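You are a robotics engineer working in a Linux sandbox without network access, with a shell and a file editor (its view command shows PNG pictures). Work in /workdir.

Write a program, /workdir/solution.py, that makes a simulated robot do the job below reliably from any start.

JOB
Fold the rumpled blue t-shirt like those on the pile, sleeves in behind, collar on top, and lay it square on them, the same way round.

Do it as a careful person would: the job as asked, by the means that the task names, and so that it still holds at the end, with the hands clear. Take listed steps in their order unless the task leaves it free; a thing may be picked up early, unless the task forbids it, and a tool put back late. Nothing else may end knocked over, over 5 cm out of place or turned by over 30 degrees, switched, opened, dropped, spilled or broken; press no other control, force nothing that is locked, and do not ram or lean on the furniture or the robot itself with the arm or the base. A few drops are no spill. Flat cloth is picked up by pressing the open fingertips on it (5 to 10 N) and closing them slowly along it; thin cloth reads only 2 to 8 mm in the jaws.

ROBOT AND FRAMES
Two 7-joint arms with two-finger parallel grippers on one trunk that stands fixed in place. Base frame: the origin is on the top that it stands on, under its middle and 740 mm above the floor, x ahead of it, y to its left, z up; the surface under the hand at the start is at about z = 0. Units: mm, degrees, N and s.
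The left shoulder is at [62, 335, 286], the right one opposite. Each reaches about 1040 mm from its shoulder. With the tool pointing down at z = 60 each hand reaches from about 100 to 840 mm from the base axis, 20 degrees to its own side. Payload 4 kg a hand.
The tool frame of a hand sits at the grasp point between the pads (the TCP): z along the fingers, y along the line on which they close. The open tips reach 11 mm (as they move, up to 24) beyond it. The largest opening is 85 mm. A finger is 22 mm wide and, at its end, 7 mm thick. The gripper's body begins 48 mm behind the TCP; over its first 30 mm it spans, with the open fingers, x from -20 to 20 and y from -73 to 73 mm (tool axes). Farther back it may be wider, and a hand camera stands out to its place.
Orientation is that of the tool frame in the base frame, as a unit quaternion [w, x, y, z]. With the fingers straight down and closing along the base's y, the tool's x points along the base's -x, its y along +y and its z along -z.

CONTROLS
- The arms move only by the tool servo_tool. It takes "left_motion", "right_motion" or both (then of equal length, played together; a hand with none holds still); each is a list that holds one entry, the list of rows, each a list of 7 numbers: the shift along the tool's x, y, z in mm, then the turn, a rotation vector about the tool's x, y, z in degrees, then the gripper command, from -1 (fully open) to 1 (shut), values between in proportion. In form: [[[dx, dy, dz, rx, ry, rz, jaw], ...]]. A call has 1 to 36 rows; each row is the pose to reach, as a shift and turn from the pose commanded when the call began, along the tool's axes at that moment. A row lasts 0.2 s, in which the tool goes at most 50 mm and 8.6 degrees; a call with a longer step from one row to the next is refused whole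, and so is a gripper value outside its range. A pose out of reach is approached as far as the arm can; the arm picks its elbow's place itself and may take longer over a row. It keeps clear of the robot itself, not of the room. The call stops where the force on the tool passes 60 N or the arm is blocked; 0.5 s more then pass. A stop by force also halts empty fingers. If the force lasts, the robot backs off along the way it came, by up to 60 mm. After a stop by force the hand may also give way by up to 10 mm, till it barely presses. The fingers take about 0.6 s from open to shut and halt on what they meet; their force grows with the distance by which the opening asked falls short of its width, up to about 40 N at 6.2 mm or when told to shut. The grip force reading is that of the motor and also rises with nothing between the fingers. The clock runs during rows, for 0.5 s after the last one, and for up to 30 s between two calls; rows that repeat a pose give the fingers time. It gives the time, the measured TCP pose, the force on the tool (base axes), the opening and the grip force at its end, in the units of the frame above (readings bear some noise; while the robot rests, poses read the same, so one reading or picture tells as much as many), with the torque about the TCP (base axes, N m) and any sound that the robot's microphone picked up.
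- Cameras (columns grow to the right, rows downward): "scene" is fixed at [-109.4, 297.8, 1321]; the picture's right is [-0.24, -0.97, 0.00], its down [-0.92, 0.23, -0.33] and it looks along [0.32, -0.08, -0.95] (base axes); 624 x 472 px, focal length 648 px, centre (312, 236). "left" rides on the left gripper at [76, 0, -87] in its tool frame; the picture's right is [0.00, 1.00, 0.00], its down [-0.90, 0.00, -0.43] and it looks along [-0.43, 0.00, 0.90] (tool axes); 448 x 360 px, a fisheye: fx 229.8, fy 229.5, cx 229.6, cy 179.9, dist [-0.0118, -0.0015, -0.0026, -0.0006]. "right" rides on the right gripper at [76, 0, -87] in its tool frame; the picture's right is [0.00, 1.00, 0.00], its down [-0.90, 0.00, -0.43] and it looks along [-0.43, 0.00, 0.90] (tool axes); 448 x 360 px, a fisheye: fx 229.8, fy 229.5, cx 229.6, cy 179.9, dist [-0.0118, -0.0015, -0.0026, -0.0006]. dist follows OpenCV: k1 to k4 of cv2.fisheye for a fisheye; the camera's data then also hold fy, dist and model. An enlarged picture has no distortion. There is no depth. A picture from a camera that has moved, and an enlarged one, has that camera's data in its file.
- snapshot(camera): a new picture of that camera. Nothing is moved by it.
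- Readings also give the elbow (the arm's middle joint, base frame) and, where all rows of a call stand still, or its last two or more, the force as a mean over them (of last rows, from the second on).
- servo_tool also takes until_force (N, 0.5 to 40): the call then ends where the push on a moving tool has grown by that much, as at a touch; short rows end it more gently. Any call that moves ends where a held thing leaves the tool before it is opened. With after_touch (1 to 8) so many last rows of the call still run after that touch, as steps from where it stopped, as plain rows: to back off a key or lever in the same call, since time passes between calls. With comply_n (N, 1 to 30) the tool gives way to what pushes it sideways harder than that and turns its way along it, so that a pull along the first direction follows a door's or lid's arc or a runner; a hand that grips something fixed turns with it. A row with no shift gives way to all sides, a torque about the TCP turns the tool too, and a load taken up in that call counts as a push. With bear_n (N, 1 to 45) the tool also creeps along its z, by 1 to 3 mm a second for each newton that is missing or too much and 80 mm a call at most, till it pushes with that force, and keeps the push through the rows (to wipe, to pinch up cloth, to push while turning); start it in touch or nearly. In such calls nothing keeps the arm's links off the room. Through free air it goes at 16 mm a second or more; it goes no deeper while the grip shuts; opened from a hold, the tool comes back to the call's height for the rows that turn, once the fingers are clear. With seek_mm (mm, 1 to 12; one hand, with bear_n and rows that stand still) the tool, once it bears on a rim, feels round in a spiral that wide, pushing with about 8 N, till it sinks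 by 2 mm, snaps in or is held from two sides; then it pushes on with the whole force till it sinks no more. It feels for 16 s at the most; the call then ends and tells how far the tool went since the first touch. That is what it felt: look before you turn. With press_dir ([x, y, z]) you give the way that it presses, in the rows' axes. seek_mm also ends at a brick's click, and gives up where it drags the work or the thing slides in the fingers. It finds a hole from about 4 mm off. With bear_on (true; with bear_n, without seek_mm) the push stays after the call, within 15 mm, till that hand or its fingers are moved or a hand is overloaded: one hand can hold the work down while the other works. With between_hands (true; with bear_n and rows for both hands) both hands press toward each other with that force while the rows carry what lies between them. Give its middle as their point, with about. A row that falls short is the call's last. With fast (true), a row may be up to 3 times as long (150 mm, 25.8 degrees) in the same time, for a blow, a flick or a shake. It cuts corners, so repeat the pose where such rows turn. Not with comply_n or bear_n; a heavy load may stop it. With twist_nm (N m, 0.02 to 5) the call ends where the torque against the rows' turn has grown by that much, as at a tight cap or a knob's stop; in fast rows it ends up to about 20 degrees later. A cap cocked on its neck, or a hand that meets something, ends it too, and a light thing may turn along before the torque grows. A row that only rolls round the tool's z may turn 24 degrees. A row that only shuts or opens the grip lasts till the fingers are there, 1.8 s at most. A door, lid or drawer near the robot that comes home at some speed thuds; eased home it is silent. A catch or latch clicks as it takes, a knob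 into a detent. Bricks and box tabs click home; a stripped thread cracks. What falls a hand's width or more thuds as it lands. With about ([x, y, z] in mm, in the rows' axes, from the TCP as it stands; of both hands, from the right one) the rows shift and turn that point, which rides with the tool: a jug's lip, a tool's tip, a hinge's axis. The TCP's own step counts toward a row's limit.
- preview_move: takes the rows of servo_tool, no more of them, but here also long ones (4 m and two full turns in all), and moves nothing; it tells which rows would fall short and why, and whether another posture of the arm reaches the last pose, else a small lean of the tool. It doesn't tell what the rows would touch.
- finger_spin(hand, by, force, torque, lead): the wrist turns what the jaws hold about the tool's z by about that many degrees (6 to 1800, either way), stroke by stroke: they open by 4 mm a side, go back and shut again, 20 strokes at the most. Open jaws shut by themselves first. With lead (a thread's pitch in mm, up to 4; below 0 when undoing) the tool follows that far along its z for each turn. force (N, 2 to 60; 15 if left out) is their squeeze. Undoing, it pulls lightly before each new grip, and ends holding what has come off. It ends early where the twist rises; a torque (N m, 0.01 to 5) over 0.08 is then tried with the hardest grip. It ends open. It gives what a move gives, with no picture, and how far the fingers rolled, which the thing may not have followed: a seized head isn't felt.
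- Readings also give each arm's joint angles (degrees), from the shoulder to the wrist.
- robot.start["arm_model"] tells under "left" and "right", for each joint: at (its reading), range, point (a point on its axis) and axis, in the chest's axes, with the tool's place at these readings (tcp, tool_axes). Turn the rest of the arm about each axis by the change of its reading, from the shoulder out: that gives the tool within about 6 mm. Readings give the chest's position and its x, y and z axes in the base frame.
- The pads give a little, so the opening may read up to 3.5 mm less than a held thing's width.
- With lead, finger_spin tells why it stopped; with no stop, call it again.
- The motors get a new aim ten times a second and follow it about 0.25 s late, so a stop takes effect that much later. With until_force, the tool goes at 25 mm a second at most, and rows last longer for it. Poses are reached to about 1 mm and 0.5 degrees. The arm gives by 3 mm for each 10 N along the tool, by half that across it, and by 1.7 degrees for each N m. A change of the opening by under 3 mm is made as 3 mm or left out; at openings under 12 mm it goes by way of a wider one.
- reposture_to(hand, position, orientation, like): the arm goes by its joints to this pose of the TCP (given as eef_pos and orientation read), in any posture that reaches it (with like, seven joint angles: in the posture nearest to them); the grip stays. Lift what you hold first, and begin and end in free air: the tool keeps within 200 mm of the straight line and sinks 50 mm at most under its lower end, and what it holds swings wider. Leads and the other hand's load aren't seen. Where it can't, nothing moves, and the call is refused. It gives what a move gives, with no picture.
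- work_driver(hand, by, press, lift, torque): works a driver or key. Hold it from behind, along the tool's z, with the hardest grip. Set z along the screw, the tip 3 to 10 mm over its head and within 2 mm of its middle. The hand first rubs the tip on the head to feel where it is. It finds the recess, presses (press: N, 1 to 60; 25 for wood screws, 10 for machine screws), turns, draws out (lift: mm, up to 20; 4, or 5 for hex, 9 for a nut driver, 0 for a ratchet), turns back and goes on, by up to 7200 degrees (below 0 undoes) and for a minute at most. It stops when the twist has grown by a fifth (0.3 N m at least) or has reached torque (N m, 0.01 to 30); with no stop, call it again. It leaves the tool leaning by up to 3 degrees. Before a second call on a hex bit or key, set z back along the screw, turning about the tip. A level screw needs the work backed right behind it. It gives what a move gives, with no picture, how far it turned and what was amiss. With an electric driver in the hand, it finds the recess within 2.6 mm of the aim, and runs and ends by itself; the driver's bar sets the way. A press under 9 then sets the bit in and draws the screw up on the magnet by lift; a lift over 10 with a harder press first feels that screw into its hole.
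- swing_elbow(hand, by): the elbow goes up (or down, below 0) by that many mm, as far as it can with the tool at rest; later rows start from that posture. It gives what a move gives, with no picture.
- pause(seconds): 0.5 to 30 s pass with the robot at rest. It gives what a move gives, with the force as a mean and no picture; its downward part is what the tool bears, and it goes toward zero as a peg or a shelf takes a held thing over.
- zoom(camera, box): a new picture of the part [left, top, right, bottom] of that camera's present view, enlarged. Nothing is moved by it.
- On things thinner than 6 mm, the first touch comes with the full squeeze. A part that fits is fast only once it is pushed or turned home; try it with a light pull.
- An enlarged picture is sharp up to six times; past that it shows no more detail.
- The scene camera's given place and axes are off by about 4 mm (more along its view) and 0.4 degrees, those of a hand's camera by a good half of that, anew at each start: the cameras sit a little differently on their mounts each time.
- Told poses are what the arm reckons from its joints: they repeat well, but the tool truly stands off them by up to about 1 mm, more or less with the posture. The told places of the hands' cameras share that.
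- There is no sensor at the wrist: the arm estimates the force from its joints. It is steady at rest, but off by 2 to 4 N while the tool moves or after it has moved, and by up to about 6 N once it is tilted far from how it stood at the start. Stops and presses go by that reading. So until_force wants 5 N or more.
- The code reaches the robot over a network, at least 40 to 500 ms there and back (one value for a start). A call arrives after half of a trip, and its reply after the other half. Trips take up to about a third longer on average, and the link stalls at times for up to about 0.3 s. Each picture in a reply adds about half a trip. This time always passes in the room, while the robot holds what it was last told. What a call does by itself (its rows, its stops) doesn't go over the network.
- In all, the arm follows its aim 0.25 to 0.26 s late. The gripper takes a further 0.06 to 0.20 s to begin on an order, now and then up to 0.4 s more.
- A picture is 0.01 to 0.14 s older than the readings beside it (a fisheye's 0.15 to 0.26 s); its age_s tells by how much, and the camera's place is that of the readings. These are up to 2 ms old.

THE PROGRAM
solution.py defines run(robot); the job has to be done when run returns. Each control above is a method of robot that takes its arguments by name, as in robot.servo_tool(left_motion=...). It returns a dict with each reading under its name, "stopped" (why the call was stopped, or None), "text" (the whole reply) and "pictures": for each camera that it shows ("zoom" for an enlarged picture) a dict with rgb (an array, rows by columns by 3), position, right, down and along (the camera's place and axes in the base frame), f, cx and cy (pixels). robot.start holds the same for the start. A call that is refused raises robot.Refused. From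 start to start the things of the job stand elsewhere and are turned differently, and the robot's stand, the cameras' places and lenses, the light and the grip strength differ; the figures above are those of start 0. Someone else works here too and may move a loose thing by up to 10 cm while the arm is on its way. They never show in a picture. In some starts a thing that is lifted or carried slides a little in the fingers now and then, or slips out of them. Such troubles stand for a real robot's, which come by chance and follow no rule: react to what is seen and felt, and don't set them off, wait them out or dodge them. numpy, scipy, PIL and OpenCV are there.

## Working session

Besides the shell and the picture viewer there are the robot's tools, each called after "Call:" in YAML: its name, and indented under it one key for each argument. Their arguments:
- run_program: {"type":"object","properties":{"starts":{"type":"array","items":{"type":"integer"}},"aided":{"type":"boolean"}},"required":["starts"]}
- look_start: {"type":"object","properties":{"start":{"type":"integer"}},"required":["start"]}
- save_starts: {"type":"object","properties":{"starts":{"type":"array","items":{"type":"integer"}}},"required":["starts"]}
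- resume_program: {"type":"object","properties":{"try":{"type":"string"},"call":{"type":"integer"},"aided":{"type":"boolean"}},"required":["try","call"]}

Start 0 reads:
t: 0.0
left_eef_pos: [417.8, 467.0, 373.2]
left_orientation: [-0.001, 0.002, 1.0, 0.002]
left_contact_force: [0.0, 0.0, 0.0]
left_moment: [0.0, 0.0, 0.0]
left_opening: 85.1
left_grasp_force: 0.0
left_joint angles: [17.6, 11.3, 48.6, 85.1, -8.2, 87.4, -148.9]
left_elbow: [145.0, 311.0, 698.0]
right_eef_pos: [375.6, 18.4, 353.0]
right_orientation: [0.0, 0.0, 1.0, 0.0]
right_contact_force: [0.0, 0.0, 0.0]
right_moment: [0.0, 0.0, 0.0]
right_opening: 85.1
right_grasp_force: 0.2
right_joint angles: [48.1, 21.7, 0.6, 70.8, -0.2, 87.4, 132.5]
right_elbow: [168.1, -218.0, 677.1]
chest position: [-0.1, 0.1, 285.8]
chest axes: [[1.0, -0.0002, 0.0], [0.0002, 1.0, 0.0], [0.0, 0.0, 1.0]]
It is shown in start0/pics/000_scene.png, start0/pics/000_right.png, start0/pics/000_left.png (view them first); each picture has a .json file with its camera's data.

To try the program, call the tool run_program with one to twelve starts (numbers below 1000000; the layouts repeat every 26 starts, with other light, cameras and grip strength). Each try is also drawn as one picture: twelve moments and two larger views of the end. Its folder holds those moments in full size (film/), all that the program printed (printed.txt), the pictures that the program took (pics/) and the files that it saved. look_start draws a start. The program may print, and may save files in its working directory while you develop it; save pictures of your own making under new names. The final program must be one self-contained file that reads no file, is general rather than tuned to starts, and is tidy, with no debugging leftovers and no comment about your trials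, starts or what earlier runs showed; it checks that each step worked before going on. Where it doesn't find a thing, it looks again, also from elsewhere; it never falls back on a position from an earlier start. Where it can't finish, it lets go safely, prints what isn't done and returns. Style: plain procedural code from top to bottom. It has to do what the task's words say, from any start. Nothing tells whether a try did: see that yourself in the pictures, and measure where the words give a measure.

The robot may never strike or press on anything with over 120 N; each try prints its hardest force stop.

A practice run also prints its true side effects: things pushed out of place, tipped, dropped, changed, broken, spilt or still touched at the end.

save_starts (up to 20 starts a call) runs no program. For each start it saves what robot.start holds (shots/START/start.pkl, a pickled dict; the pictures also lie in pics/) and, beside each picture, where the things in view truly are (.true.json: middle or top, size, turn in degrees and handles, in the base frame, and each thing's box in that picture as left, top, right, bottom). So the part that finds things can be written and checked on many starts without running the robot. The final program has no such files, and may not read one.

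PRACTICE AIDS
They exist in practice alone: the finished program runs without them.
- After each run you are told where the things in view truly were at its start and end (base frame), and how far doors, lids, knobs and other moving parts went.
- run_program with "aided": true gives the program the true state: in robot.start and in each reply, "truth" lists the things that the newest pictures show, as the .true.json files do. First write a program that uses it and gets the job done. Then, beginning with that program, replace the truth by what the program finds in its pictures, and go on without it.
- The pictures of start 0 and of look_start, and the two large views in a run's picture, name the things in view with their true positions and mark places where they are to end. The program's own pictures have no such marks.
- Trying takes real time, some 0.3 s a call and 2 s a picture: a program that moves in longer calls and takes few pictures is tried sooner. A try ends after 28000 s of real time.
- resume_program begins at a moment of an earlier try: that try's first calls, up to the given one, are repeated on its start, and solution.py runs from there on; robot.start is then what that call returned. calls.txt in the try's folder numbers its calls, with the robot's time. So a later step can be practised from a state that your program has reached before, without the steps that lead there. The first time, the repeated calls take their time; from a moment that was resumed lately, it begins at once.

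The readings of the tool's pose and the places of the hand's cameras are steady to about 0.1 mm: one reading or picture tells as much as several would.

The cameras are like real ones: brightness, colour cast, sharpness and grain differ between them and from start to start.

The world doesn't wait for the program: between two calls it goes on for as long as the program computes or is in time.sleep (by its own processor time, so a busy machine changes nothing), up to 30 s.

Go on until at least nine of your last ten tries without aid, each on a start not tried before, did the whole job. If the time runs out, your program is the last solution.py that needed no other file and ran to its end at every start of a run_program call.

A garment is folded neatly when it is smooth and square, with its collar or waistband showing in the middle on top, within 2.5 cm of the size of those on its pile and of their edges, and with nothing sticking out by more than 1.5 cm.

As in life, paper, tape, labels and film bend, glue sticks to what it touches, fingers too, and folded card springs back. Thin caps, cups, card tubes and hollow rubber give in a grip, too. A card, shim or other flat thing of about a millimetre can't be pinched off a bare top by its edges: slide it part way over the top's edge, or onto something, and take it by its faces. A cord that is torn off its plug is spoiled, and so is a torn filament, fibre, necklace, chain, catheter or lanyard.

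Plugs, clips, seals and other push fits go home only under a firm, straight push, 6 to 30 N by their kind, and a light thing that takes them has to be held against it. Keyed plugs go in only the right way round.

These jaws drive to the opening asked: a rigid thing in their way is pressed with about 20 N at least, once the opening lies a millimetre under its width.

```bash
cd /workdir; ls -laR . | head -50; nproc; free -g; python3 -c "import sys, numpy, scipy, cv2, PIL; print(sys.version, numpy.__version__, scipy.__version__, cv2.__version__)"; cat start0/pics/*.json
```

```text
.:
total 16
drwxr-xr-x  4 agent agent 4096 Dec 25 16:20 .
drwxr-xr-x 22 root  root  4096 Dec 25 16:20 ..
drwxr-xr-x  2 agent agent 4096 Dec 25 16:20 pics
drwxr-xr-x  3 agent agent 4096 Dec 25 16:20 start0

./pics:
total 8
drwxr-xr-x 2 agent agent 4096 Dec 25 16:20 .
drwxr-xr-x 4 agent agent 4096 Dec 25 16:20 ..

./start0:
total 12
drwxr-xr-x 3 agent agent 4096 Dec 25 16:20 .
drwxr-xr-x 4 agent agent 4096 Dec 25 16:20 ..
drwxr-xr-x 2 agent agent 4096 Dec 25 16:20 pics

./start0/pics:
total 868
drwxr-xr-x 2 agent agent   4096 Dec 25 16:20 .
drwxr-xr-x 3 agent agent   4096 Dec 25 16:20 ..
-rw-r--r-- 1 agent agent    271 Jan  1  1970 000_left.json
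-rw-r--r-- 1 agent agent 221804 Jan  1  1970 000_left.png
-rw-r--r-- 1 agent agent    272 Jan  1  1970 000_right.json
-rw-r--r-- 1 agent agent 244793 Jan  1  1970 000_right.png
-rw-r--r-- 1 agent agent    197 Jan  1  1970 000_scene.json
-rw-r--r-- 1 agent agent 395406 Jan  1  1970 000_scene.png
2
               total        used        free      shared  buff/cache   available
Mem:               3           0           3           0           0           3
Swap:              0           0           0
3.13.15 (main, Aug  5 2026, 12:25:43) [GCC 15.3.0] 2.3.5 1.16.1 4.12.0
{"position": [342.6, 466.5, 460.2], "right": [0.0028, 1.0, 0.0019], "down": [0.9035, -0.0033, 0.4288], "along": [0.4288, 0.0005, -0.9035], "f": 229.8, "cx": 229.6, "cy": 179.9, "fy": 229.5, "dist": [-0.0118, -0.0015, -0.0026, -0.0006], "model": "fisheye", "age_s": 0.173}{"position": [298.6, 19.5, 438.9], "right": [-0.0012, 1.0, -0.0011], "down": [0.9023, 0.0015, 0.4311], "along": [0.4311, -0.0004, -0.9023], "f": 229.8, "cx": 229.6, "cy": 179.9, "fy": 229.5, "dist": [-0.0118, -0.0015, -0.0026, -0.0006], "model": "fisheye", "age_s": 0.222}{"position": [-109.4, 297.8, 1321.0], "right": [-0.241, -0.9705, 0.0], "down": [-0.9177, 0.2279, -0.3254], "along": [0.3158, -0.0784, -0.9456], "f": 648.4, "cx": 312.0, "cy": 236.0, "age_s": 0.023}
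```

View /workdir/start0/pics/000_scene.png

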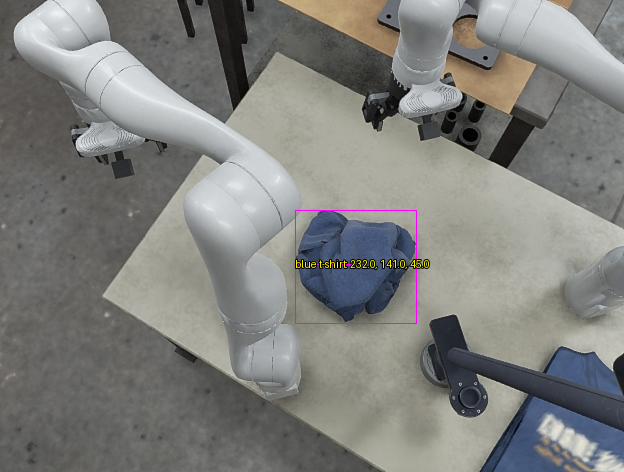

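View /workdir/start0/pics/000_right.png

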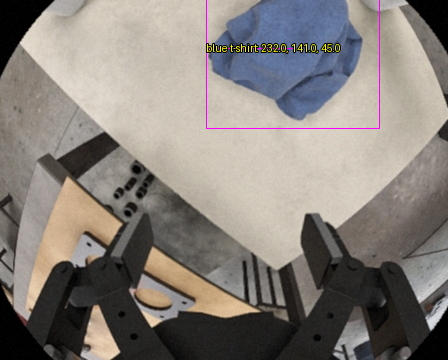

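View /workdir/start0/pics/000_left.png

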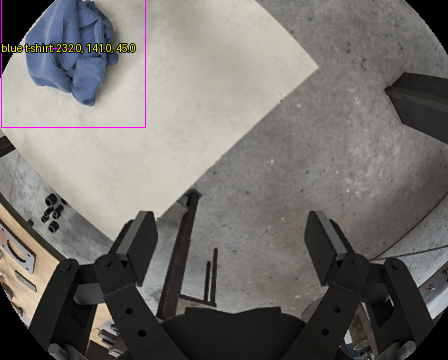

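Call:
save_starts:
  starts: [0,1,2,3,4,5,6,7,8,9,10,11,12]

```text
shots/0: start.pkl, pics/000_scene.true.json, pics/000_right.true.json, pics/000_left.true.json
shots/1: start.pkl, pics/000_scene.true.json, pics/000_right.true.json, pics/000_left.true.json
shots/2: start.pkl, pics/000_scene.true.json, pics/000_right.true.json, pics/000_left.true.json
shots/3: start.pkl, pics/000_scene.true.json, pics/000_right.true.json, pics/000_left.true.json
shots/4: start.pkl, pics/000_scene.true.json, pics/000_right.true.json, pics/000_left.true.json
shots/5: start.pkl, pics/000_scene.true.json, pics/000_right.true.json, pics/000_left.true.json
shots/6: start.pkl, pics/000_scene.true.json, pics/000_right.true.json, pics/000_left.true.json
shots/7: start.pkl, pics/000_scene.true.json, pics/000_right.true.json, pics/000_left.true.json
shots/8: start.pkl, pics/000_scene.true.json, pics/000_right.true.json, pics/000_left.true.json
shots/9: start.pkl, pics/000_scene.true.json, pics/000_right.true.json, pics/000_left.true.json
shots/10: start.pkl, pics/000_scene.true.json, pics/000_right.true.json, pics/000_left.true.json
shots/11: start.pkl, pics/000_scene.true.json, pics/000_right.true.json, pics/000_left.true.json
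shots/12: start.pkl, pics/000_scene.true.json, pics/000_right.true.json, pics/000_left.true.json
```

Call:
look_start:
  start: 1

```text
t: 0.0
left_eef_pos: [541.6, -43.9, 290.2]
left_orientation: [0.0, 0.0, 1.0, 0.0]
left_contact_force: [0.0, 0.0, 0.0]
left_moment: [0.0, 0.0, 0.0]
left_opening: 85.1
left_grasp_force: 0.0
left_joint angles: [36.8, 44.7, -2.6, 42.6, 1.8, 92.7, 141.5]
left_elbow: [300.1, 156.9, 585.1]
right_eef_pos: [414.4, -428.7, 290.3]
right_orientation: [0.0, 0.0, 1.0, 0.0]
right_contact_force: [0.0, 0.0, 0.0]
right_moment: [0.0, 0.0, 0.0]
right_opening: 85.1
right_grasp_force: 0.0
right_joint angles: [44.1, 23.7, 84.3, 100.8, -24.2, 77.8, -135.0]
right_elbow: [193.1, -216.0, 668.8]
chest position: [-0.1, 0.1, 285.8]
chest axes: [[1.0, 0.0, 0.0], [0.0, 1.0, 0.0], [0.0, 0.0, 1.0]]
pictures: runs/002_start1/pics/000_scene.png, runs/002_start1/pics/000_right.png, runs/002_start1/pics/000_left.png
```

Call:
save_starts:
  starts: [13,14,15,16,17,18,19,20,21,22,23,24,25]

```text
shots/13: start.pkl, pics/000_scene.true.json, pics/000_right.true.json, pics/000_left.true.json
shots/14: start.pkl, pics/000_scene.true.json, pics/000_right.true.json, pics/000_left.true.json
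shots/15: start.pkl, pics/000_scene.true.json, pics/000_right.true.json, pics/000_left.true.json
shots/16: start.pkl, pics/000_scene.true.json, pics/000_right.true.json, pics/000_left.true.json
shots/17: start.pkl, pics/000_scene.true.json, pics/000_right.true.json, pics/000_left.true.json
shots/18: start.pkl, pics/000_scene.true.json, pics/000_right.true.json, pics/000_left.true.json
shots/19: start.pkl, pics/000_scene.true.json, pics/000_right.true.json, pics/000_left.true.json
shots/20: start.pkl, pics/000_scene.true.json, pics/000_right.true.json, pics/000_left.true.json
shots/21: start.pkl, pics/000_scene.true.json, pics/000_right.true.json, pics/000_left.true.json
shots/22: start.pkl, pics/000_scene.true.json, pics/000_right.true.json, pics/000_left.true.json
shots/23: start.pkl, pics/000_scene.true.json, pics/000_right.true.json, pics/000_left.true.json
shots/24: start.pkl, pics/000_scene.true.json, pics/000_right.true.json, pics/000_left.true.json
shots/25: start.pkl, pics/000_scene.true.json, pics/000_right.true.json, pics/000_left.true.json
```

```bash
cd /workdir; ls -R shots/0; cat shots/0/pics/*.true.json; echo; cat shots/1/pics/000_scene.true.json; python3 -c "
import pickle
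s=pickle.load(open('shots/0/start.pkl','rb'))
for k,v in s.items():
    if k=='pictures':
        for c,p in v.items(): print(c,{a:(b if a!='rgb' else b.shape) for a,b in p.items()})
    else: print(k,repr(v))
"; pip list 2>/dev/null
```

```text
shots/0:
pics
start.pkl

shots/0/pics:
000_left.json
000_left.png
000_left.true.json
000_right.json
000_right.png
000_right.true.json
000_scene.json
000_scene.png
000_scene.true.json
{"time_s": 0.0, "things": [{"name": "blue t-shirt", "centre": [232.0, 141.0, 45.0], "corners": [[207.0, 240.0, 90.0], [132.0, 96.0, 1.0], [256.0, -18.0, 2.0], [377.0, 165.0, 1.0]], "top_z": 133.0, "own_corners": [[221.0, 144.0, 55.0], [229.0, 54.0, 1.0], [214.0, 121.0, 1.0], [356.0, 121.0, 1.0]], "lies_open": 0.13, "neck": [269.0, 130.0, 4.0], "box": [1, -33, 145, 127]}]}{"time_s": 0.0, "things": [{"name": "blue t-shirt", "centre": [232.0, 141.0, 45.0], "corners": [[207.0, 240.0, 90.0], [132.0, 96.0, 1.0], [256.0, -18.0, 2.0], [377.0, 165.0, 1.0]], "top_z": 133.0, "own_corners": [[221.0, 144.0, 55.0], [229.0, 54.0, 1.0], [214.0, 121.0, 1.0], [356.0, 121.0, 1.0]], "lies_open": 0.13, "neck": [269.0, 130.0, 4.0], "box": [206, -26, 379, 128]}]}{"time_s": 0.0, "things": [{"name": "blue t-shirt", "centre": [232.0, 141.0, 45.0], "corners": [[207.0, 240.0, 90.0], [132.0, 96.0, 1.0], [256.0, -18.0, 2.0], [377.0, 165.0, 1.0]], "top_z": 133.0, "own_corners": [[221.0, 144.0, 55.0], [229.0, 54.0, 1.0], [214.0, 121.0, 1.0], [356.0, 121.0, 1.0]], "lies_open": 0.13, "neck": [269.0, 130.0, 4.0], "box": [295, 210, 416, 323]}]}
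{"time_s": 0.0, "things": [{"name": "blue t-shirt", "centre": [164.0, -104.0, 45.0], "corners": [[180.0, -213.0, 1.0], [323.0, -124.0, 2.0], [180.0, 42.0, 1.0], [61.0, -102.0, 90.0]], "top_z": 133.0, "own_corners": [[157.0, -114.0, 55.0], [246.0, -130.0, 1.0], [178.0, -126.0, 1.0], [216.0, 11.0, 1.0]], "lies_open": 0.13, "neck": [184.0, -71.0, 4.0], "box": [269, 209, 406, 351]}, {"name": "folded blue t-shirt", "centre": [498.0, -450.0, 29.0], "size": [286.0, 372.0, 20.0], "yaw": -28.0, "tilt": 0, "foot_top_z": [20.0, 39.0], "box": [0, 147, 166, 357]}, {"name": "folded blue t-shirt", "centre": [500.0, -436.0, 9.0], "size": [286.0, 372.0, 20.0], "yaw": -30.0, "tilt": 0, "foot_top_z": [-4.0, 22.0], "box": [33, 155, 170, 359]}]}stopped None
text 't: 0.0\nleft_eef_pos: [417.8, 467.0, 373.2]\nleft_orientation: [-0.001, 0.002, 1.0, 0.002]\nleft_contact_force: [0.0, 0.0, 0.0]\nleft_moment: [0.0, 0.0, 0.0]\nleft_opening: 85.1\nleft_grasp_force: 0.0\nleft_joint angles: [17.6, 11.3, 48.6, 85.1, -8.2, 87.4, -148.9]\nleft_elbow: [145.0, 311.0, 698.0]\nright_eef_pos: [375.6, 18.4, 353.0]\nright_orientation: [0.0, 0.0, 1.0, 0.0]\nright_contact_force: [0.0, 0.0, 0.0]\nright_moment: [0.0, 0.0, 0.0]\nright_opening: 85.1\nright_grasp_force: 0.2\nright_joint angles: [48.1, 21.7, 0.6, 70.8, -0.2, 87.4, 132.5]\nright_elbow: [168.1, -218.0, 677.1]\nchest position: [-0.1, 0.1, 285.8]\nchest axes: [[1.0, -0.0002, 0.0], [0.0002, 1.0, 0.0], [0.0, 0.0, 1.0]]'
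t 0.0
left_eef_pos [417.8, 467.0, 373.2]
left_orientation [-0.001, 0.002, 1.0, 0.002]
left_contact_force [0.0, 0.0, 0.0]
left_moment [0.0, 0.0, 0.0]
left_opening 85.1
left_grasp_force 0.0
left_joint angles [17.6, 11.3, 48.6, 85.1, -8.2, 87.4, -148.9]
left_elbow [145.0, 311.0, 698.0]
right_eef_pos [375.6, 18.4, 353.0]
right_orientation [0.0, 0.0, 1.0, 0.0]
right_contact_force [0.0, 0.0, 0.0]
right_moment [0.0, 0.0, 0.0]
right_opening 85.1
right_grasp_force 0.2
right_joint angles [48.1, 21.7, 0.6, 70.8, -0.2, 87.4, 132.5]
right_elbow [168.1, -218.0, 677.1]
chest position [-0.1, 0.1, 285.8]
chest axes [[1.0, -0.0002, 0.0], [0.0002, 1.0, 0.0], [0.0, 0.0, 1.0]]
scene {'position': array([-109.4,  297.8, 1321. ]), 'right': array([-0.241 , -0.9705,  0.    ]), 'down': array([-0.9177,  0.2279, -0.3254]), 'along': array([ 0.3158, -0.0784, -0.9456]), 'f': 648.4, 'cx': 312.0, 'cy': 236.0, 'age_s': 0.023, 'rgb': (472, 624, 3)}
right {'position': array([298.6,  19.5, 438.9]), 'right': array([-0.0012,  1.    , -0.0011]), 'down': array([0.9023, 0.0015, 0.4311]), 'along': array([ 4.311e-01, -4.000e-04, -9.023e-01]), 'f': 229.8, 'cx': 229.6, 'cy': 179.9, 'fy': 229.5, 'dist': array([-0.0118, -0.0015, -0.0026, -0.0006]), 'model': 'fisheye', 'age_s': 0.222, 'rgb': (360, 448, 3)}
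left {'position': array([342.6, 466.5, 460.2]), 'right': array([0.0028, 1.    , 0.0019]), 'down': array([ 0.9035, -0.0033,  0.4288]), 'along': array([ 4.288e-01,  5.000e-04, -9.035e-01]), 'f': 229.8, 'cx': 229.6, 'cy': 179.9, 'fy': 229.5, 'dist': array([-0.0118, -0.0015, -0.0026, -0.0006]), 'model': 'fisheye', 'age_s': 0.173, 'rgb': (360, 448, 3)}
arm_model {'left': {'at': [17.55, 11.29, 48.59, 85.06, -8.24, 87.44, -148.95], 'range': [[-175.0, 175.0], [-126.0, 126.0], [-175.0, 175.0], [2.0, 145.0], [-175.0, 175.0], [-117.0, 117.0], [-175.0, 175.0]], 'point': [[60.0, 330.0, -128.3], [61.6, 335.1, 0.0], [102.8, 328.8, 206.3], [145.3, 310.9, 411.7], [327.2, 412.3, 401.5], [418.2, 466.5, 396.8], [417.9, 466.8, 229.3]], 'axis': [[0.0, 0.0, -1.0], [0.3015, 0.9535, 0.0], [0.1867, -0.059, 0.9806], [-0.5018, 0.8524, 0.1468], [0.8575, 0.5125, -0.0446], [-0.5129, 0.8585, 0.0037], [-0.0018, 0.0032, -1.0]], 'slides': [False, False, False, False, False, False, False], 'tcp': [417.7, 467.3, 87.3], 'tool_axes': [[-1.0, 0.0034, 0.0018], [0.0034, 1.0, 0.0032], [-0.0018, 0.0032, -1.0]]}, 'right': {'at': [48.06, 21.75, 0.59, 70.82, -0.21, 87.4, 132.53], 'range': [[-175.0, 175.0], [-126.0, 126.0], [-175.0, 175.0], [2.0, 145.0], [-175.0, 175.0], [-117.0, 117.0], [-175.0, 175.0]], 'point': [[60.0, -330.0, -128.3], [64.0, -333.6, 0.0], [120.8, -279.9, 195.4], [168.2, -217.6, 390.8], [304.2, -59.7, 381.5], [375.6, 18.4, 376.7], [375.5, 18.6, 209.3]], 'axis': [[0.0, 0.0, 1.0], [-0.7439, 0.6683, 0.0], [-0.2476, -0.2756, -0.9288], [-0.7374, 0.6755, -0.0038], [-0.6749, -0.7365, 0.0448], [-0.7373, 0.6756, -0.0001], [-0.0005, -0.0003, 1.0]], 'slides': [False, False, False, False, False, False, False], 'tcp': [375.6, 18.6, 67.2], 'tool_axes': [[-1.0, -0.0005, -0.0005], [-0.0005, 1.0, 0.0003], [0.0005,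 0.0003, -1.0]]}}
```

View /workdir/runs/002_start1/pics/000_scene.png

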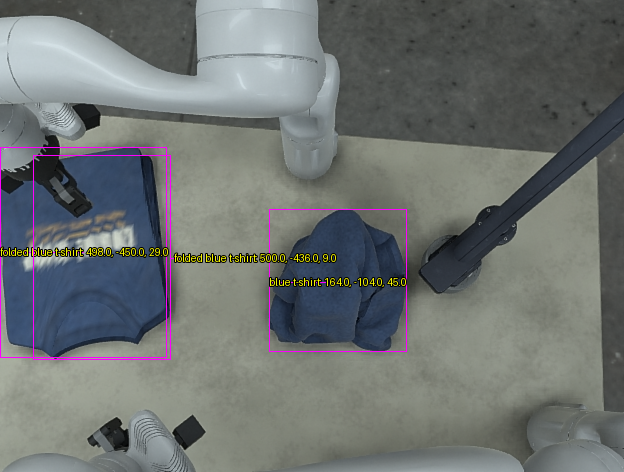

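```bash
cd /workdir; mkdir -p tools view; cat > tools/mont.py <<'E'
import sys, numpy as np, cv2
def mont(ims, cols, out, scale=1.0, labels=None):
    ims=[cv2.imread(i) if isinstance(i,str) else i for i in ims]
    h=max(i.shape[0] for i in ims); w=max(i.shape[1] for i in ims)
    rows=(len(ims)+cols-1)//cols
    M=np.zeros((rows*h,cols*w,3),np.uint8)
    for k,i in enumerate(ims):
        i=i.copy()
        if labels: cv2.putText(i,str(labels[k]),(5,25),0,0.8,(0,255,255),2)
        M[k//cols*h:k//cols*h+i.shape[0],k%cols*w:k%cols*w+i.shape[1]]=i
    if scale!=1: M=cv2.resize(M,None,fx=scale,fy=scale,interpolation=cv2.INTER_AREA)
    cv2.imwrite(out,M)
if __name__=='__main__':
    import os
    mont(sys.argv[4:],int(sys.argv[2]),sys.argv[1],float(sys.argv[3]),[os.path.basename(a)[:-4] for a in sys.argv[4:]])
E
python3 -c "
import sys; sys.path.insert(0,'tools')
from mont import mont
mont([f'shots/{i}/pics/000_scene.png' for i in range(12)],4,'view/a.png',0.75,list(range(12)))
mont([f'shots/{i}/pics/000_scene.png' for i in range(12,26)],4,'view/b.png',0.75,list(range(12,26)))
import json,pickle,numpy as np
for i in range(26):
    s=pickle.load(open(f'shots/{i}/start.pkl','rb'))
    th={}
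    for c in ['scene','left','right']:
        for t in json.load(open(f'shots/{i}/pics/000_{c}.true.json'))['things']:
            th[(t['name'],tuple(t['centre']))]=t
    p=s['pictures']['scene']
    print(i,'cam',p['position'],p['f'],'sh',s['arm_model']['left']['point'][0],s['arm_model']['right']['point'][0],s['chest position'],s['left_eef_pos'],s['right_eef_pos'])
    for k,t in th.items(): print('    ',{a:b for a,b in t.items() if a in('name','centre','size','yaw','top_z','lies_open','foot_top_z')})
"
```

```text
0 cam [-109.4  297.8 1321. ] 648.4 sh [60.0, 330.0, -128.3] [60.0, -330.0, -128.3] [-0.1, 0.1, 285.8] [417.8, 467.0, 373.2] [375.6, 18.4, 353.0]
     {'name': 'blue t-shirt', 'centre': [232.0, 141.0, 45.0], 'top_z': 133.0, 'lies_open': 0.13}
1 cam [ 316.4   -1.8 1069.1] 589.5 sh [60.0, 330.0, -128.3] [60.0, -330.0, -128.3] [-0.1, 0.1, 285.8] [541.6, -43.9, 290.2] [414.4, -428.7, 290.3]
     {'name': 'blue t-shirt', 'centre': [164.0, -104.0, 45.0], 'top_z': 133.0, 'lies_open': 0.13}
     {'name': 'folded blue t-shirt', 'centre': [498.0, -450.0, 29.0], 'size': [286.0, 372.0, 20.0], 'yaw': -28.0, 'foot_top_z': [20.0, 39.0]}
     {'name': 'folded blue t-shirt', 'centre': [500.0, -436.0, 9.0], 'size': [286.0, 372.0, 20.0], 'yaw': -30.0, 'foot_top_z': [-4.0, 22.0]}
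2 cam [  19.8 -246.3 1327.1] 648.4 sh [60.0, 330.0, -128.3] [60.0, -330.0, -128.3] [-0.1, 0.1, 285.9] [457.1, -49.5, 386.0] [455.5, -599.4, 297.3]
     {'name': 'blue t-shirt', 'centre': [332.0, -387.0, 45.0], 'top_z': 133.0, 'lies_open': 0.13}
     {'name': 'folded blue t-shirt', 'centre': [383.0, 169.0, 29.0], 'size': [286.0, 372.0, 20.0], 'yaw': 104.0, 'foot_top_z': [20.0, 39.0]}
     {'name': 'folded blue t-shirt', 'centre': [371.0, 158.0, 9.0], 'size': [286.0, 372.0, 20.0], 'yaw': 101.0, 'foot_top_z': [-4.0, 22.0]}
3 cam [ 481.3  145.2 1080.3] 543.2 sh [60.0, 330.0, -128.3] [60.0, -330.0, -128.3] [0.0, -0.1, 285.7] [424.8, 577.9, 295.0] [375.2, 25.3, 325.7]
     {'name': 'blue t-shirt', 'centre': [169.0, 120.0, 45.0], 'top_z': 133.0, 'lies_open': 0.13}
4 cam [ 135.6 -153.2  966.3] 648.4 sh [60.0, 330.0, -128.3] [60.0, -330.0, -128.3] [0.1, -0.1, 285.8] [459.8, -1.7, 386.6] [420.2, -467.4, 381.9]
     {'name': 'blue t-shirt', 'centre': [402.0, -306.0, 45.0], 'top_z': 133.0, 'lies_open': 0.13}
     {'name': 'folded blue t-shirt', 'centre': [377.0, 154.0, 29.0], 'size': [286.0, 372.0, 20.0], 'yaw': 95.0, 'foot_top_z': [20.0, 39.0]}
     {'name': 'folded blue t-shirt', 'centre': [362.0, 145.0, 9.0], 'size': [286.0, 372.0, 20.0], 'yaw': 92.0, 'foot_top_z': [-4.0, 22.0]}
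5 cam [-115.  -352.4  985.6] 539.1 sh [60.0, 330.0, -128.3] [60.0, -330.0, -128.3] [-0.0, 0.1, 285.9] [458.8, -30.1, 386.5] [431.7, -454.2, 376.3]
     {'name': 'blue t-shirt', 'centre': [205.0, -102.0, 45.0], 'top_z': 133.0, 'lies_open': 0.13}
     {'name': 'sanding stone', 'centre': [850.0, -30.0, 177.0], 'size': [120.0, 44.0, 26.0], 'yaw': 95.0, 'foot_top_z': [164.0, 190.0]}
6 cam [  61.6 -212.8 1116.8] 648.4 sh [60.0, 330.0, -128.3] [60.0, -330.0, -128.3] [-0.0, -0.1, 285.9] [457.8, -47.9, 385.9] [441.3, -554.5, 359.5]
     {'name': 'blue t-shirt', 'centre': [136.0, -112.0, 45.0], 'top_z': 133.0, 'lies_open': 0.13}
     {'name': 'folded blue t-shirt', 'centre': [441.0, -369.0, 29.0], 'size': [286.0, 372.0, 20.0], 'yaw': -33.0, 'foot_top_z': [20.0, 39.0]}
     {'name': 'folded blue t-shirt', 'centre': [441.0, -350.0, 9.0], 'size': [286.0, 372.0, 20.0], 'yaw': -35.0, 'foot_top_z': [-4.0, 22.0]}
7 cam [ 259.   101.7 1426. ] 648.4 sh [60.0, 330.0, -128.3] [60.0, -330.0, -128.3] [0.2, -0.1, 285.8] [543.4, -17.7, 292.4] [433.2, -452.9, 358.5]
     {'name': 'blue t-shirt', 'centre': [191.0, -79.0, 45.0], 'top_z': 133.0, 'lies_open': 0.13}
     {'name': 'folded blue t-shirt', 'centre': [493.0, -412.0, 29.0], 'size': [286.0, 372.0, 20.0], 'yaw': -56.0, 'foot_top_z': [20.0, 39.0]}
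     {'name': 'folded blue t-shirt', 'centre': [503.0, -399.0, 9.0], 'size': [286.0, 372.0, 20.0], 'yaw': -58.0, 'foot_top_z': [-4.0, 22.0]}
8 cam [  89.5 -107.1 1126.8] 648.4 sh [60.0, 330.0, -128.3] [60.0, -330.0, -128.3] [-0.1, -0.1, 285.6] [540.3, -60.6, 294.9] [408.5, -632.1, 319.6]
     {'name': 'blue t-shirt', 'centre': [213.0, -97.0, 45.0], 'top_z': 133.0, 'lies_open': 0.13}
     {'name': 'folded blue t-shirt', 'centre': [462.0, -513.0, 29.0], 'size': [286.0, 372.0, 20.0], 'yaw': -43.0, 'foot_top_z': [20.0, 39.0]}
     {'name': 'folded blue t-shirt', 'centre': [470.0, -497.0, 9.0], 'size': [286.0, 372.0, 20.0], 'yaw': -46.0, 'foot_top_z': [-4.0, 22.0]}
9 cam [ 578.9  172.7 1012.5] 621.6 sh [60.0, 330.0, -128.3] [60.0, -330.0, -128.3] [0.2, 0.1, 285.8] [331.8, 513.6, 374.3] [376.5, 8.9, 377.0]
     {'name': 'blue t-shirt', 'centre': [172.0, 158.0, 45.0], 'top_z': 133.0, 'lies_open': 0.13}
10 cam [ 332.2 -209.8 1017.2] 641.3 sh [60.0, 330.0, -128.3] [60.0, -330.0, -128.3] [0.0, 0.2, 285.7] [543.2, -8.6, 323.9] [460.4, -571.1, 311.9]
     {'name': 'blue t-shirt', 'centre': [349.0, -368.0, 45.0], 'top_z': 133.0, 'lies_open': 0.13}
     {'name': 'folded blue t-shirt', 'centre': [379.0, 175.0, 29.0], 'size': [286.0, 372.0, 20.0], 'yaw': 98.0, 'foot_top_z': [20.0, 39.0]}
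     {'name': 'folded blue t-shirt', 'centre': [365.0, 160.0, 9.0], 'size': [286.0, 372.0, 20.0], 'yaw': 95.0, 'foot_top_z': [-4.0, 22.0]}
11 cam [  78.3 -194.  1115.7] 648.4 sh [60.0, 330.0, -128.3] [60.0, -330.0, -128.3] [-0.1, 0.0, 285.7] [459.2, 8.2, 371.3] [449.5, -551.1, 343.3]
     {'name': 'blue t-shirt', 'centre': [146.0, -102.0, 45.0], 'top_z': 133.0, 'lies_open': 0.13}
     {'name': 'folded blue t-shirt', 'centre': [471.0, -412.0, 29.0], 'size': [286.0, 372.0, 20.0], 'yaw': -55.0, 'foot_top_z': [20.0, 39.0]}
     {'name': 'folded blue t-shirt', 'centre': [481.0, -400.0, 9.0], 'size': [286.0, 372.0, 20.0], 'yaw': -58.0, 'foot_top_z': [-4.0, 22.0]}
12 cam [ 377.7 -106.5 1111.9] 648.4 sh [60.0, 330.0, -128.3] [60.0, -330.0, -128.3] [-0.0, 0.0, 285.7] [452.4, -82.3, 312.5] [466.0, -590.3, 287.9]
     {'name': 'blue t-shirt', 'centre': [211.0, -77.0, 45.0], 'top_z': 133.0, 'lies_open': 0.13}
     {'name': 'folded blue t-shirt', 'centre': [506.0, -375.0, 29.0], 'size': [286.0, 372.0, 20.0], 'yaw': -50.0, 'foot_top_z': [20.0, 39.0]}
     {'name': 'folded blue t-shirt', 'centre': [520.0, -366.0, 9.0], 'size': [286.0, 372.0, 20.0], 'yaw': -53.0, 'foot_top_z': [-4.0, 22.0]}
13 cam [ 209.9 -334.3 1071.8] 632.8 sh [60.0, 330.0, -128.3] [60.0, -330.0, -128.3] [0.0, -0.2, 285.6] [541.1, -50.7, 300.1] [368.1, -482.0, 360.3]
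     {'name': 'blue t-shirt', 'centre': [140.0, -100.0, 45.0], 'top_z': 133.0, 'lies_open': 0.13}
     {'name': 'folded blue t-shirt', 'centre': [506.0, -367.0, 29.0], 'size': [286.0, 372.0, 20.0], 'yaw': -51.0, 'foot_top_z': [20.0, 39.0]}
     {'name': 'folded blue t-shirt', 'centre': [519.0, -357.0, 9.0], 'size': [286.0, 372.0, 20.0], 'yaw': -53.0, 'foot_top_z': [-4.0, 22.0]}
14 cam [  81.6  288.3 1077.7] 498.2 sh [60.0, 330.0, -128.3] [60.0, -330.0, -128.3] [0.0, 0.0, 285.8] [460.7, 572.0, 303.8] [375.9, 14.5, 334.5]
     {'name': 'blue t-shirt', 'centre': [203.0, 139.0, 45.0], 'top_z': 133.0, 'lies_open': 0.13}
15 cam [  95.2  -36.1 1056.4] 343.2 sh [60.0, 330.0, -128.3] [60.0, -330.0, -128.3] [0.1, -0.0, 285.7] [537.8, 79.6, 334.6] [432.1, -473.1, 298.8]
     {'name': 'blue t-shirt', 'centre': [163.0, -62.0, 45.0], 'top_z': 133.0, 'lies_open': 0.13}
     {'name': 'folded blue t-shirt', 'centre': [244.0, -606.0, 29.0], 'size': [286.0, 372.0, 20.0], 'yaw': -86.0, 'foot_top_z': [20.0, 39.0]}
     {'name': 'folded blue t-shirt', 'centre': [260.0, -597.0, 9.0], 'size': [286.0, 372.0, 20.0], 'yaw': -89.0, 'foot_top_z': [-4.0, 22.0]}
     {'name': 'sanding stone', 'centre': [900.0, -30.0, 177.0], 'size': [120.0, 44.0, 26.0], 'yaw': 95.0, 'foot_top_z': [164.0, 190.0]}
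     {'name': 'blank steel bracket', 'centre': [930.0, 150.0, 168.0], 'size': [100.0, 50.0, 8.0], 'yaw': 102.0, 'foot_top_z': [164.0, 172.0]}
16 cam [  -7.7 -144.  1049.9] 648.4 sh [60.0, 330.0, -128.3] [60.0, -330.0, -128.3] [-0.1, -0.1, 285.8] [459.9, -3.9, 364.1] [392.6, -488.7, 377.8]
     {'name': 'blue t-shirt', 'centre': [122.0, -142.0, 45.0], 'top_z': 133.0, 'lies_open': 0.13}
     {'name': 'folded blue t-shirt', 'centre': [502.0, -415.0, 29.0], 'size': [286.0, 372.0, 20.0], 'yaw': -45.0, 'foot_top_z': [20.0, 39.0]}
     {'name': 'folded blue t-shirt', 'centre': [512.0, -400.0, 9.0], 'size': [286.0, 372.0, 20.0], 'yaw': -48.0, 'foot_top_z': [-4.0, 22.0]}
17 cam [ 140.6 -182.1  941.3] 636.0 sh [60.0, 330.0, -128.3] [60.0, -330.0, -128.3] [0.0, 0.1, 285.8] [541.9, -41.0, 317.7] [386.7, -493.8, 375.0]
     {'name': 'blue t-shirt', 'centre': [392.0, -363.0, 45.0], 'top_z': 133.0, 'lies_open': 0.13}
     {'name': 'folded blue t-shirt', 'centre': [370.0, 181.0, 29.0], 'size': [286.0, 372.0, 20.0], 'yaw': 101.0, 'foot_top_z': [20.0, 39.0]}
     {'name': 'folded blue t-shirt', 'centre': [357.0, 167.0, 9.0], 'size': [286.0, 372.0, 20.0], 'yaw': 99.0, 'foot_top_z': [-4.0, 22.0]}
18 cam [ -49.3 -183.  1029.2] 648.4 sh [60.0, 330.0, -128.3] [60.0, -330.0, -128.3] [-0.1, -0.0, 286.0] [458.0, -31.2, 382.3] [363.6, -510.8, 343.6]
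     {'name': 'blue t-shirt', 'centre': [192.0, -131.0, 45.0], 'top_z': 133.0, 'lies_open': 0.13}
     {'name': 'folded blue t-shirt', 'centre': [467.0, -438.0, 29.0], 'size': [286.0, 372.0, 20.0], 'yaw': -28.0, 'foot_top_z': [20.0, 39.0]}
     {'name': 'folded blue t-shirt', 'centre': [469.0, -424.0, 9.0], 'size': [286.0, 372.0, 20.0], 'yaw': -30.0, 'foot_top_z': [-4.0, 22.0]}
19 cam [ 236.5 -329.2 1042.2] 636.5 sh [60.0, 330.0, -128.3] [60.0, -330.0, -128.3] [0.2, 0.0, 285.8] [542.1, -42.9, 313.6] [413.8, -471.6, 286.2]
     {'name': 'blue t-shirt', 'centre': [183.0, -101.0, 45.0], 'top_z': 133.0, 'lies_open': 0.13}
     {'name': 'folded blue t-shirt', 'centre': [499.0, -373.0, 29.0], 'size': [286.0, 372.0, 20.0], 'yaw': -56.0, 'foot_top_z': [20.0, 39.0]}
     {'name': 'folded blue t-shirt', 'centre': [508.0, -360.0, 9.0], 'size': [286.0, 372.0, 20.0], 'yaw': -59.0, 'foot_top_z': [-4.0, 22.0]}
20 cam [ 469.1 -430.4 1130.2] 648.4 sh [60.0, 330.0, -128.3] [60.0, -330.0, -128.3] [-0.0, 0.1, 285.8] [543.4, -3.6, 308.3] [419.6, -639.7, 299.1]
     {'name': 'blue t-shirt', 'centre': [132.0, -112.0, 45.0], 'top_z': 133.0, 'lies_open': 0.13}
     {'name': 'folded blue t-shirt', 'centre': [467.0, -420.0, 29.0], 'size': [286.0, 372.0, 20.0], 'yaw': -31.0, 'foot_top_z': [20.0, 39.0]}
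     {'name': 'folded blue t-shirt', 'centre': [468.0, -403.0, 9.0], 'size': [286.0, 372.0, 20.0], 'yaw': -33.0, 'foot_top_z': [-4.0, 22.0]}
21 cam [ 314.4 -208.3 1033.7] 648.4 sh [60.0, 330.0, -128.3] [60.0, -330.0, -128.3] [0.1, -0.0, 285.8] [543.0, -21.6, 284.4] [384.9, -438.8, 315.0]
     {'name': 'blue t-shirt', 'centre': [257.0, -150.0, 45.0], 'top_z': 133.0, 'lies_open': 0.13}
22 cam [  51.     5.4 1060. ] 648.4 sh [60.0, 330.0, -128.3] [60.0, -330.0, -128.3] [-0.1, -0.0, 285.7] [458.8, -26.3, 385.0] [483.1, -526.4, 316.6]
     {'name': 'blue t-shirt', 'centre': [157.0, -18.0, 45.0], 'top_z': 133.0, 'lies_open': 0.13}
     {'name': 'folded blue t-shirt', 'centre': [467.0, -388.0, 29.0], 'size': [286.0, 372.0, 20.0], 'yaw': -23.0, 'foot_top_z': [20.0, 39.0]}
     {'name': 'folded blue t-shirt', 'centre': [471.0, -378.0, 9.0], 'size': [286.0, 372.0, 20.0], 'yaw': -26.0, 'foot_top_z': [-4.0, 22.0]}
23 cam [  75.1  -61.4 1031.3] 428.0 sh [60.0, 330.0, -128.3] [60.0, -330.0, -128.3] [0.0, -0.1, 285.6] [454.6, -70.9, 386.8] [388.1, -452.8, 361.5]
     {'name': 'blue t-shirt', 'centre': [174.0, -49.0, 45.0], 'top_z': 133.0, 'lies_open': 0.13}
     {'name': 'sanding stone', 'centre': [850.0, -30.0, 177.0], 'size': [120.0, 44.0, 26.0], 'yaw': 95.0, 'foot_top_z': [164.0, 190.0]}
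24 cam [ 178.7    7.2 1078.2] 564.2 sh [60.0, 330.0, -128.3] [60.0, -330.0, -128.3] [-0.1, -0.1, 285.9] [541.5, -41.9, 305.6] [437.2, -573.0, 320.9]
     {'name': 'blue t-shirt', 'centre': [271.0, -133.0, 45.0], 'top_z': 133.0, 'lies_open': 0.13}
25 cam [  17.8 -101.7 1025. ] 419.3 sh [60.0, 330.0, -128.3] [60.0, -330.0, -128.3] [-0.1, -0.2, 285.8] [369.0, -71.5, 347.8] [385.6, -458.2, 358.4]
     {'name': 'blue t-shirt', 'centre': [170.0, -145.0, 45.0], 'top_z': 133.0, 'lies_open': 0.13}
     {'name': 'folded blue t-shirt', 'centre': [476.0, -463.0, 29.0], 'size': [286.0, 372.0, 20.0], 'yaw': -36.0, 'foot_top_z': [20.0, 39.0]}
     {'name': 'folded blue t-shirt', 'centre': [475.0, -442.0, 9.0], 'size': [286.0, 372.0, 20.0], 'yaw': -39.0, 'foot_top_z': [-4.0, 22.0]}
```

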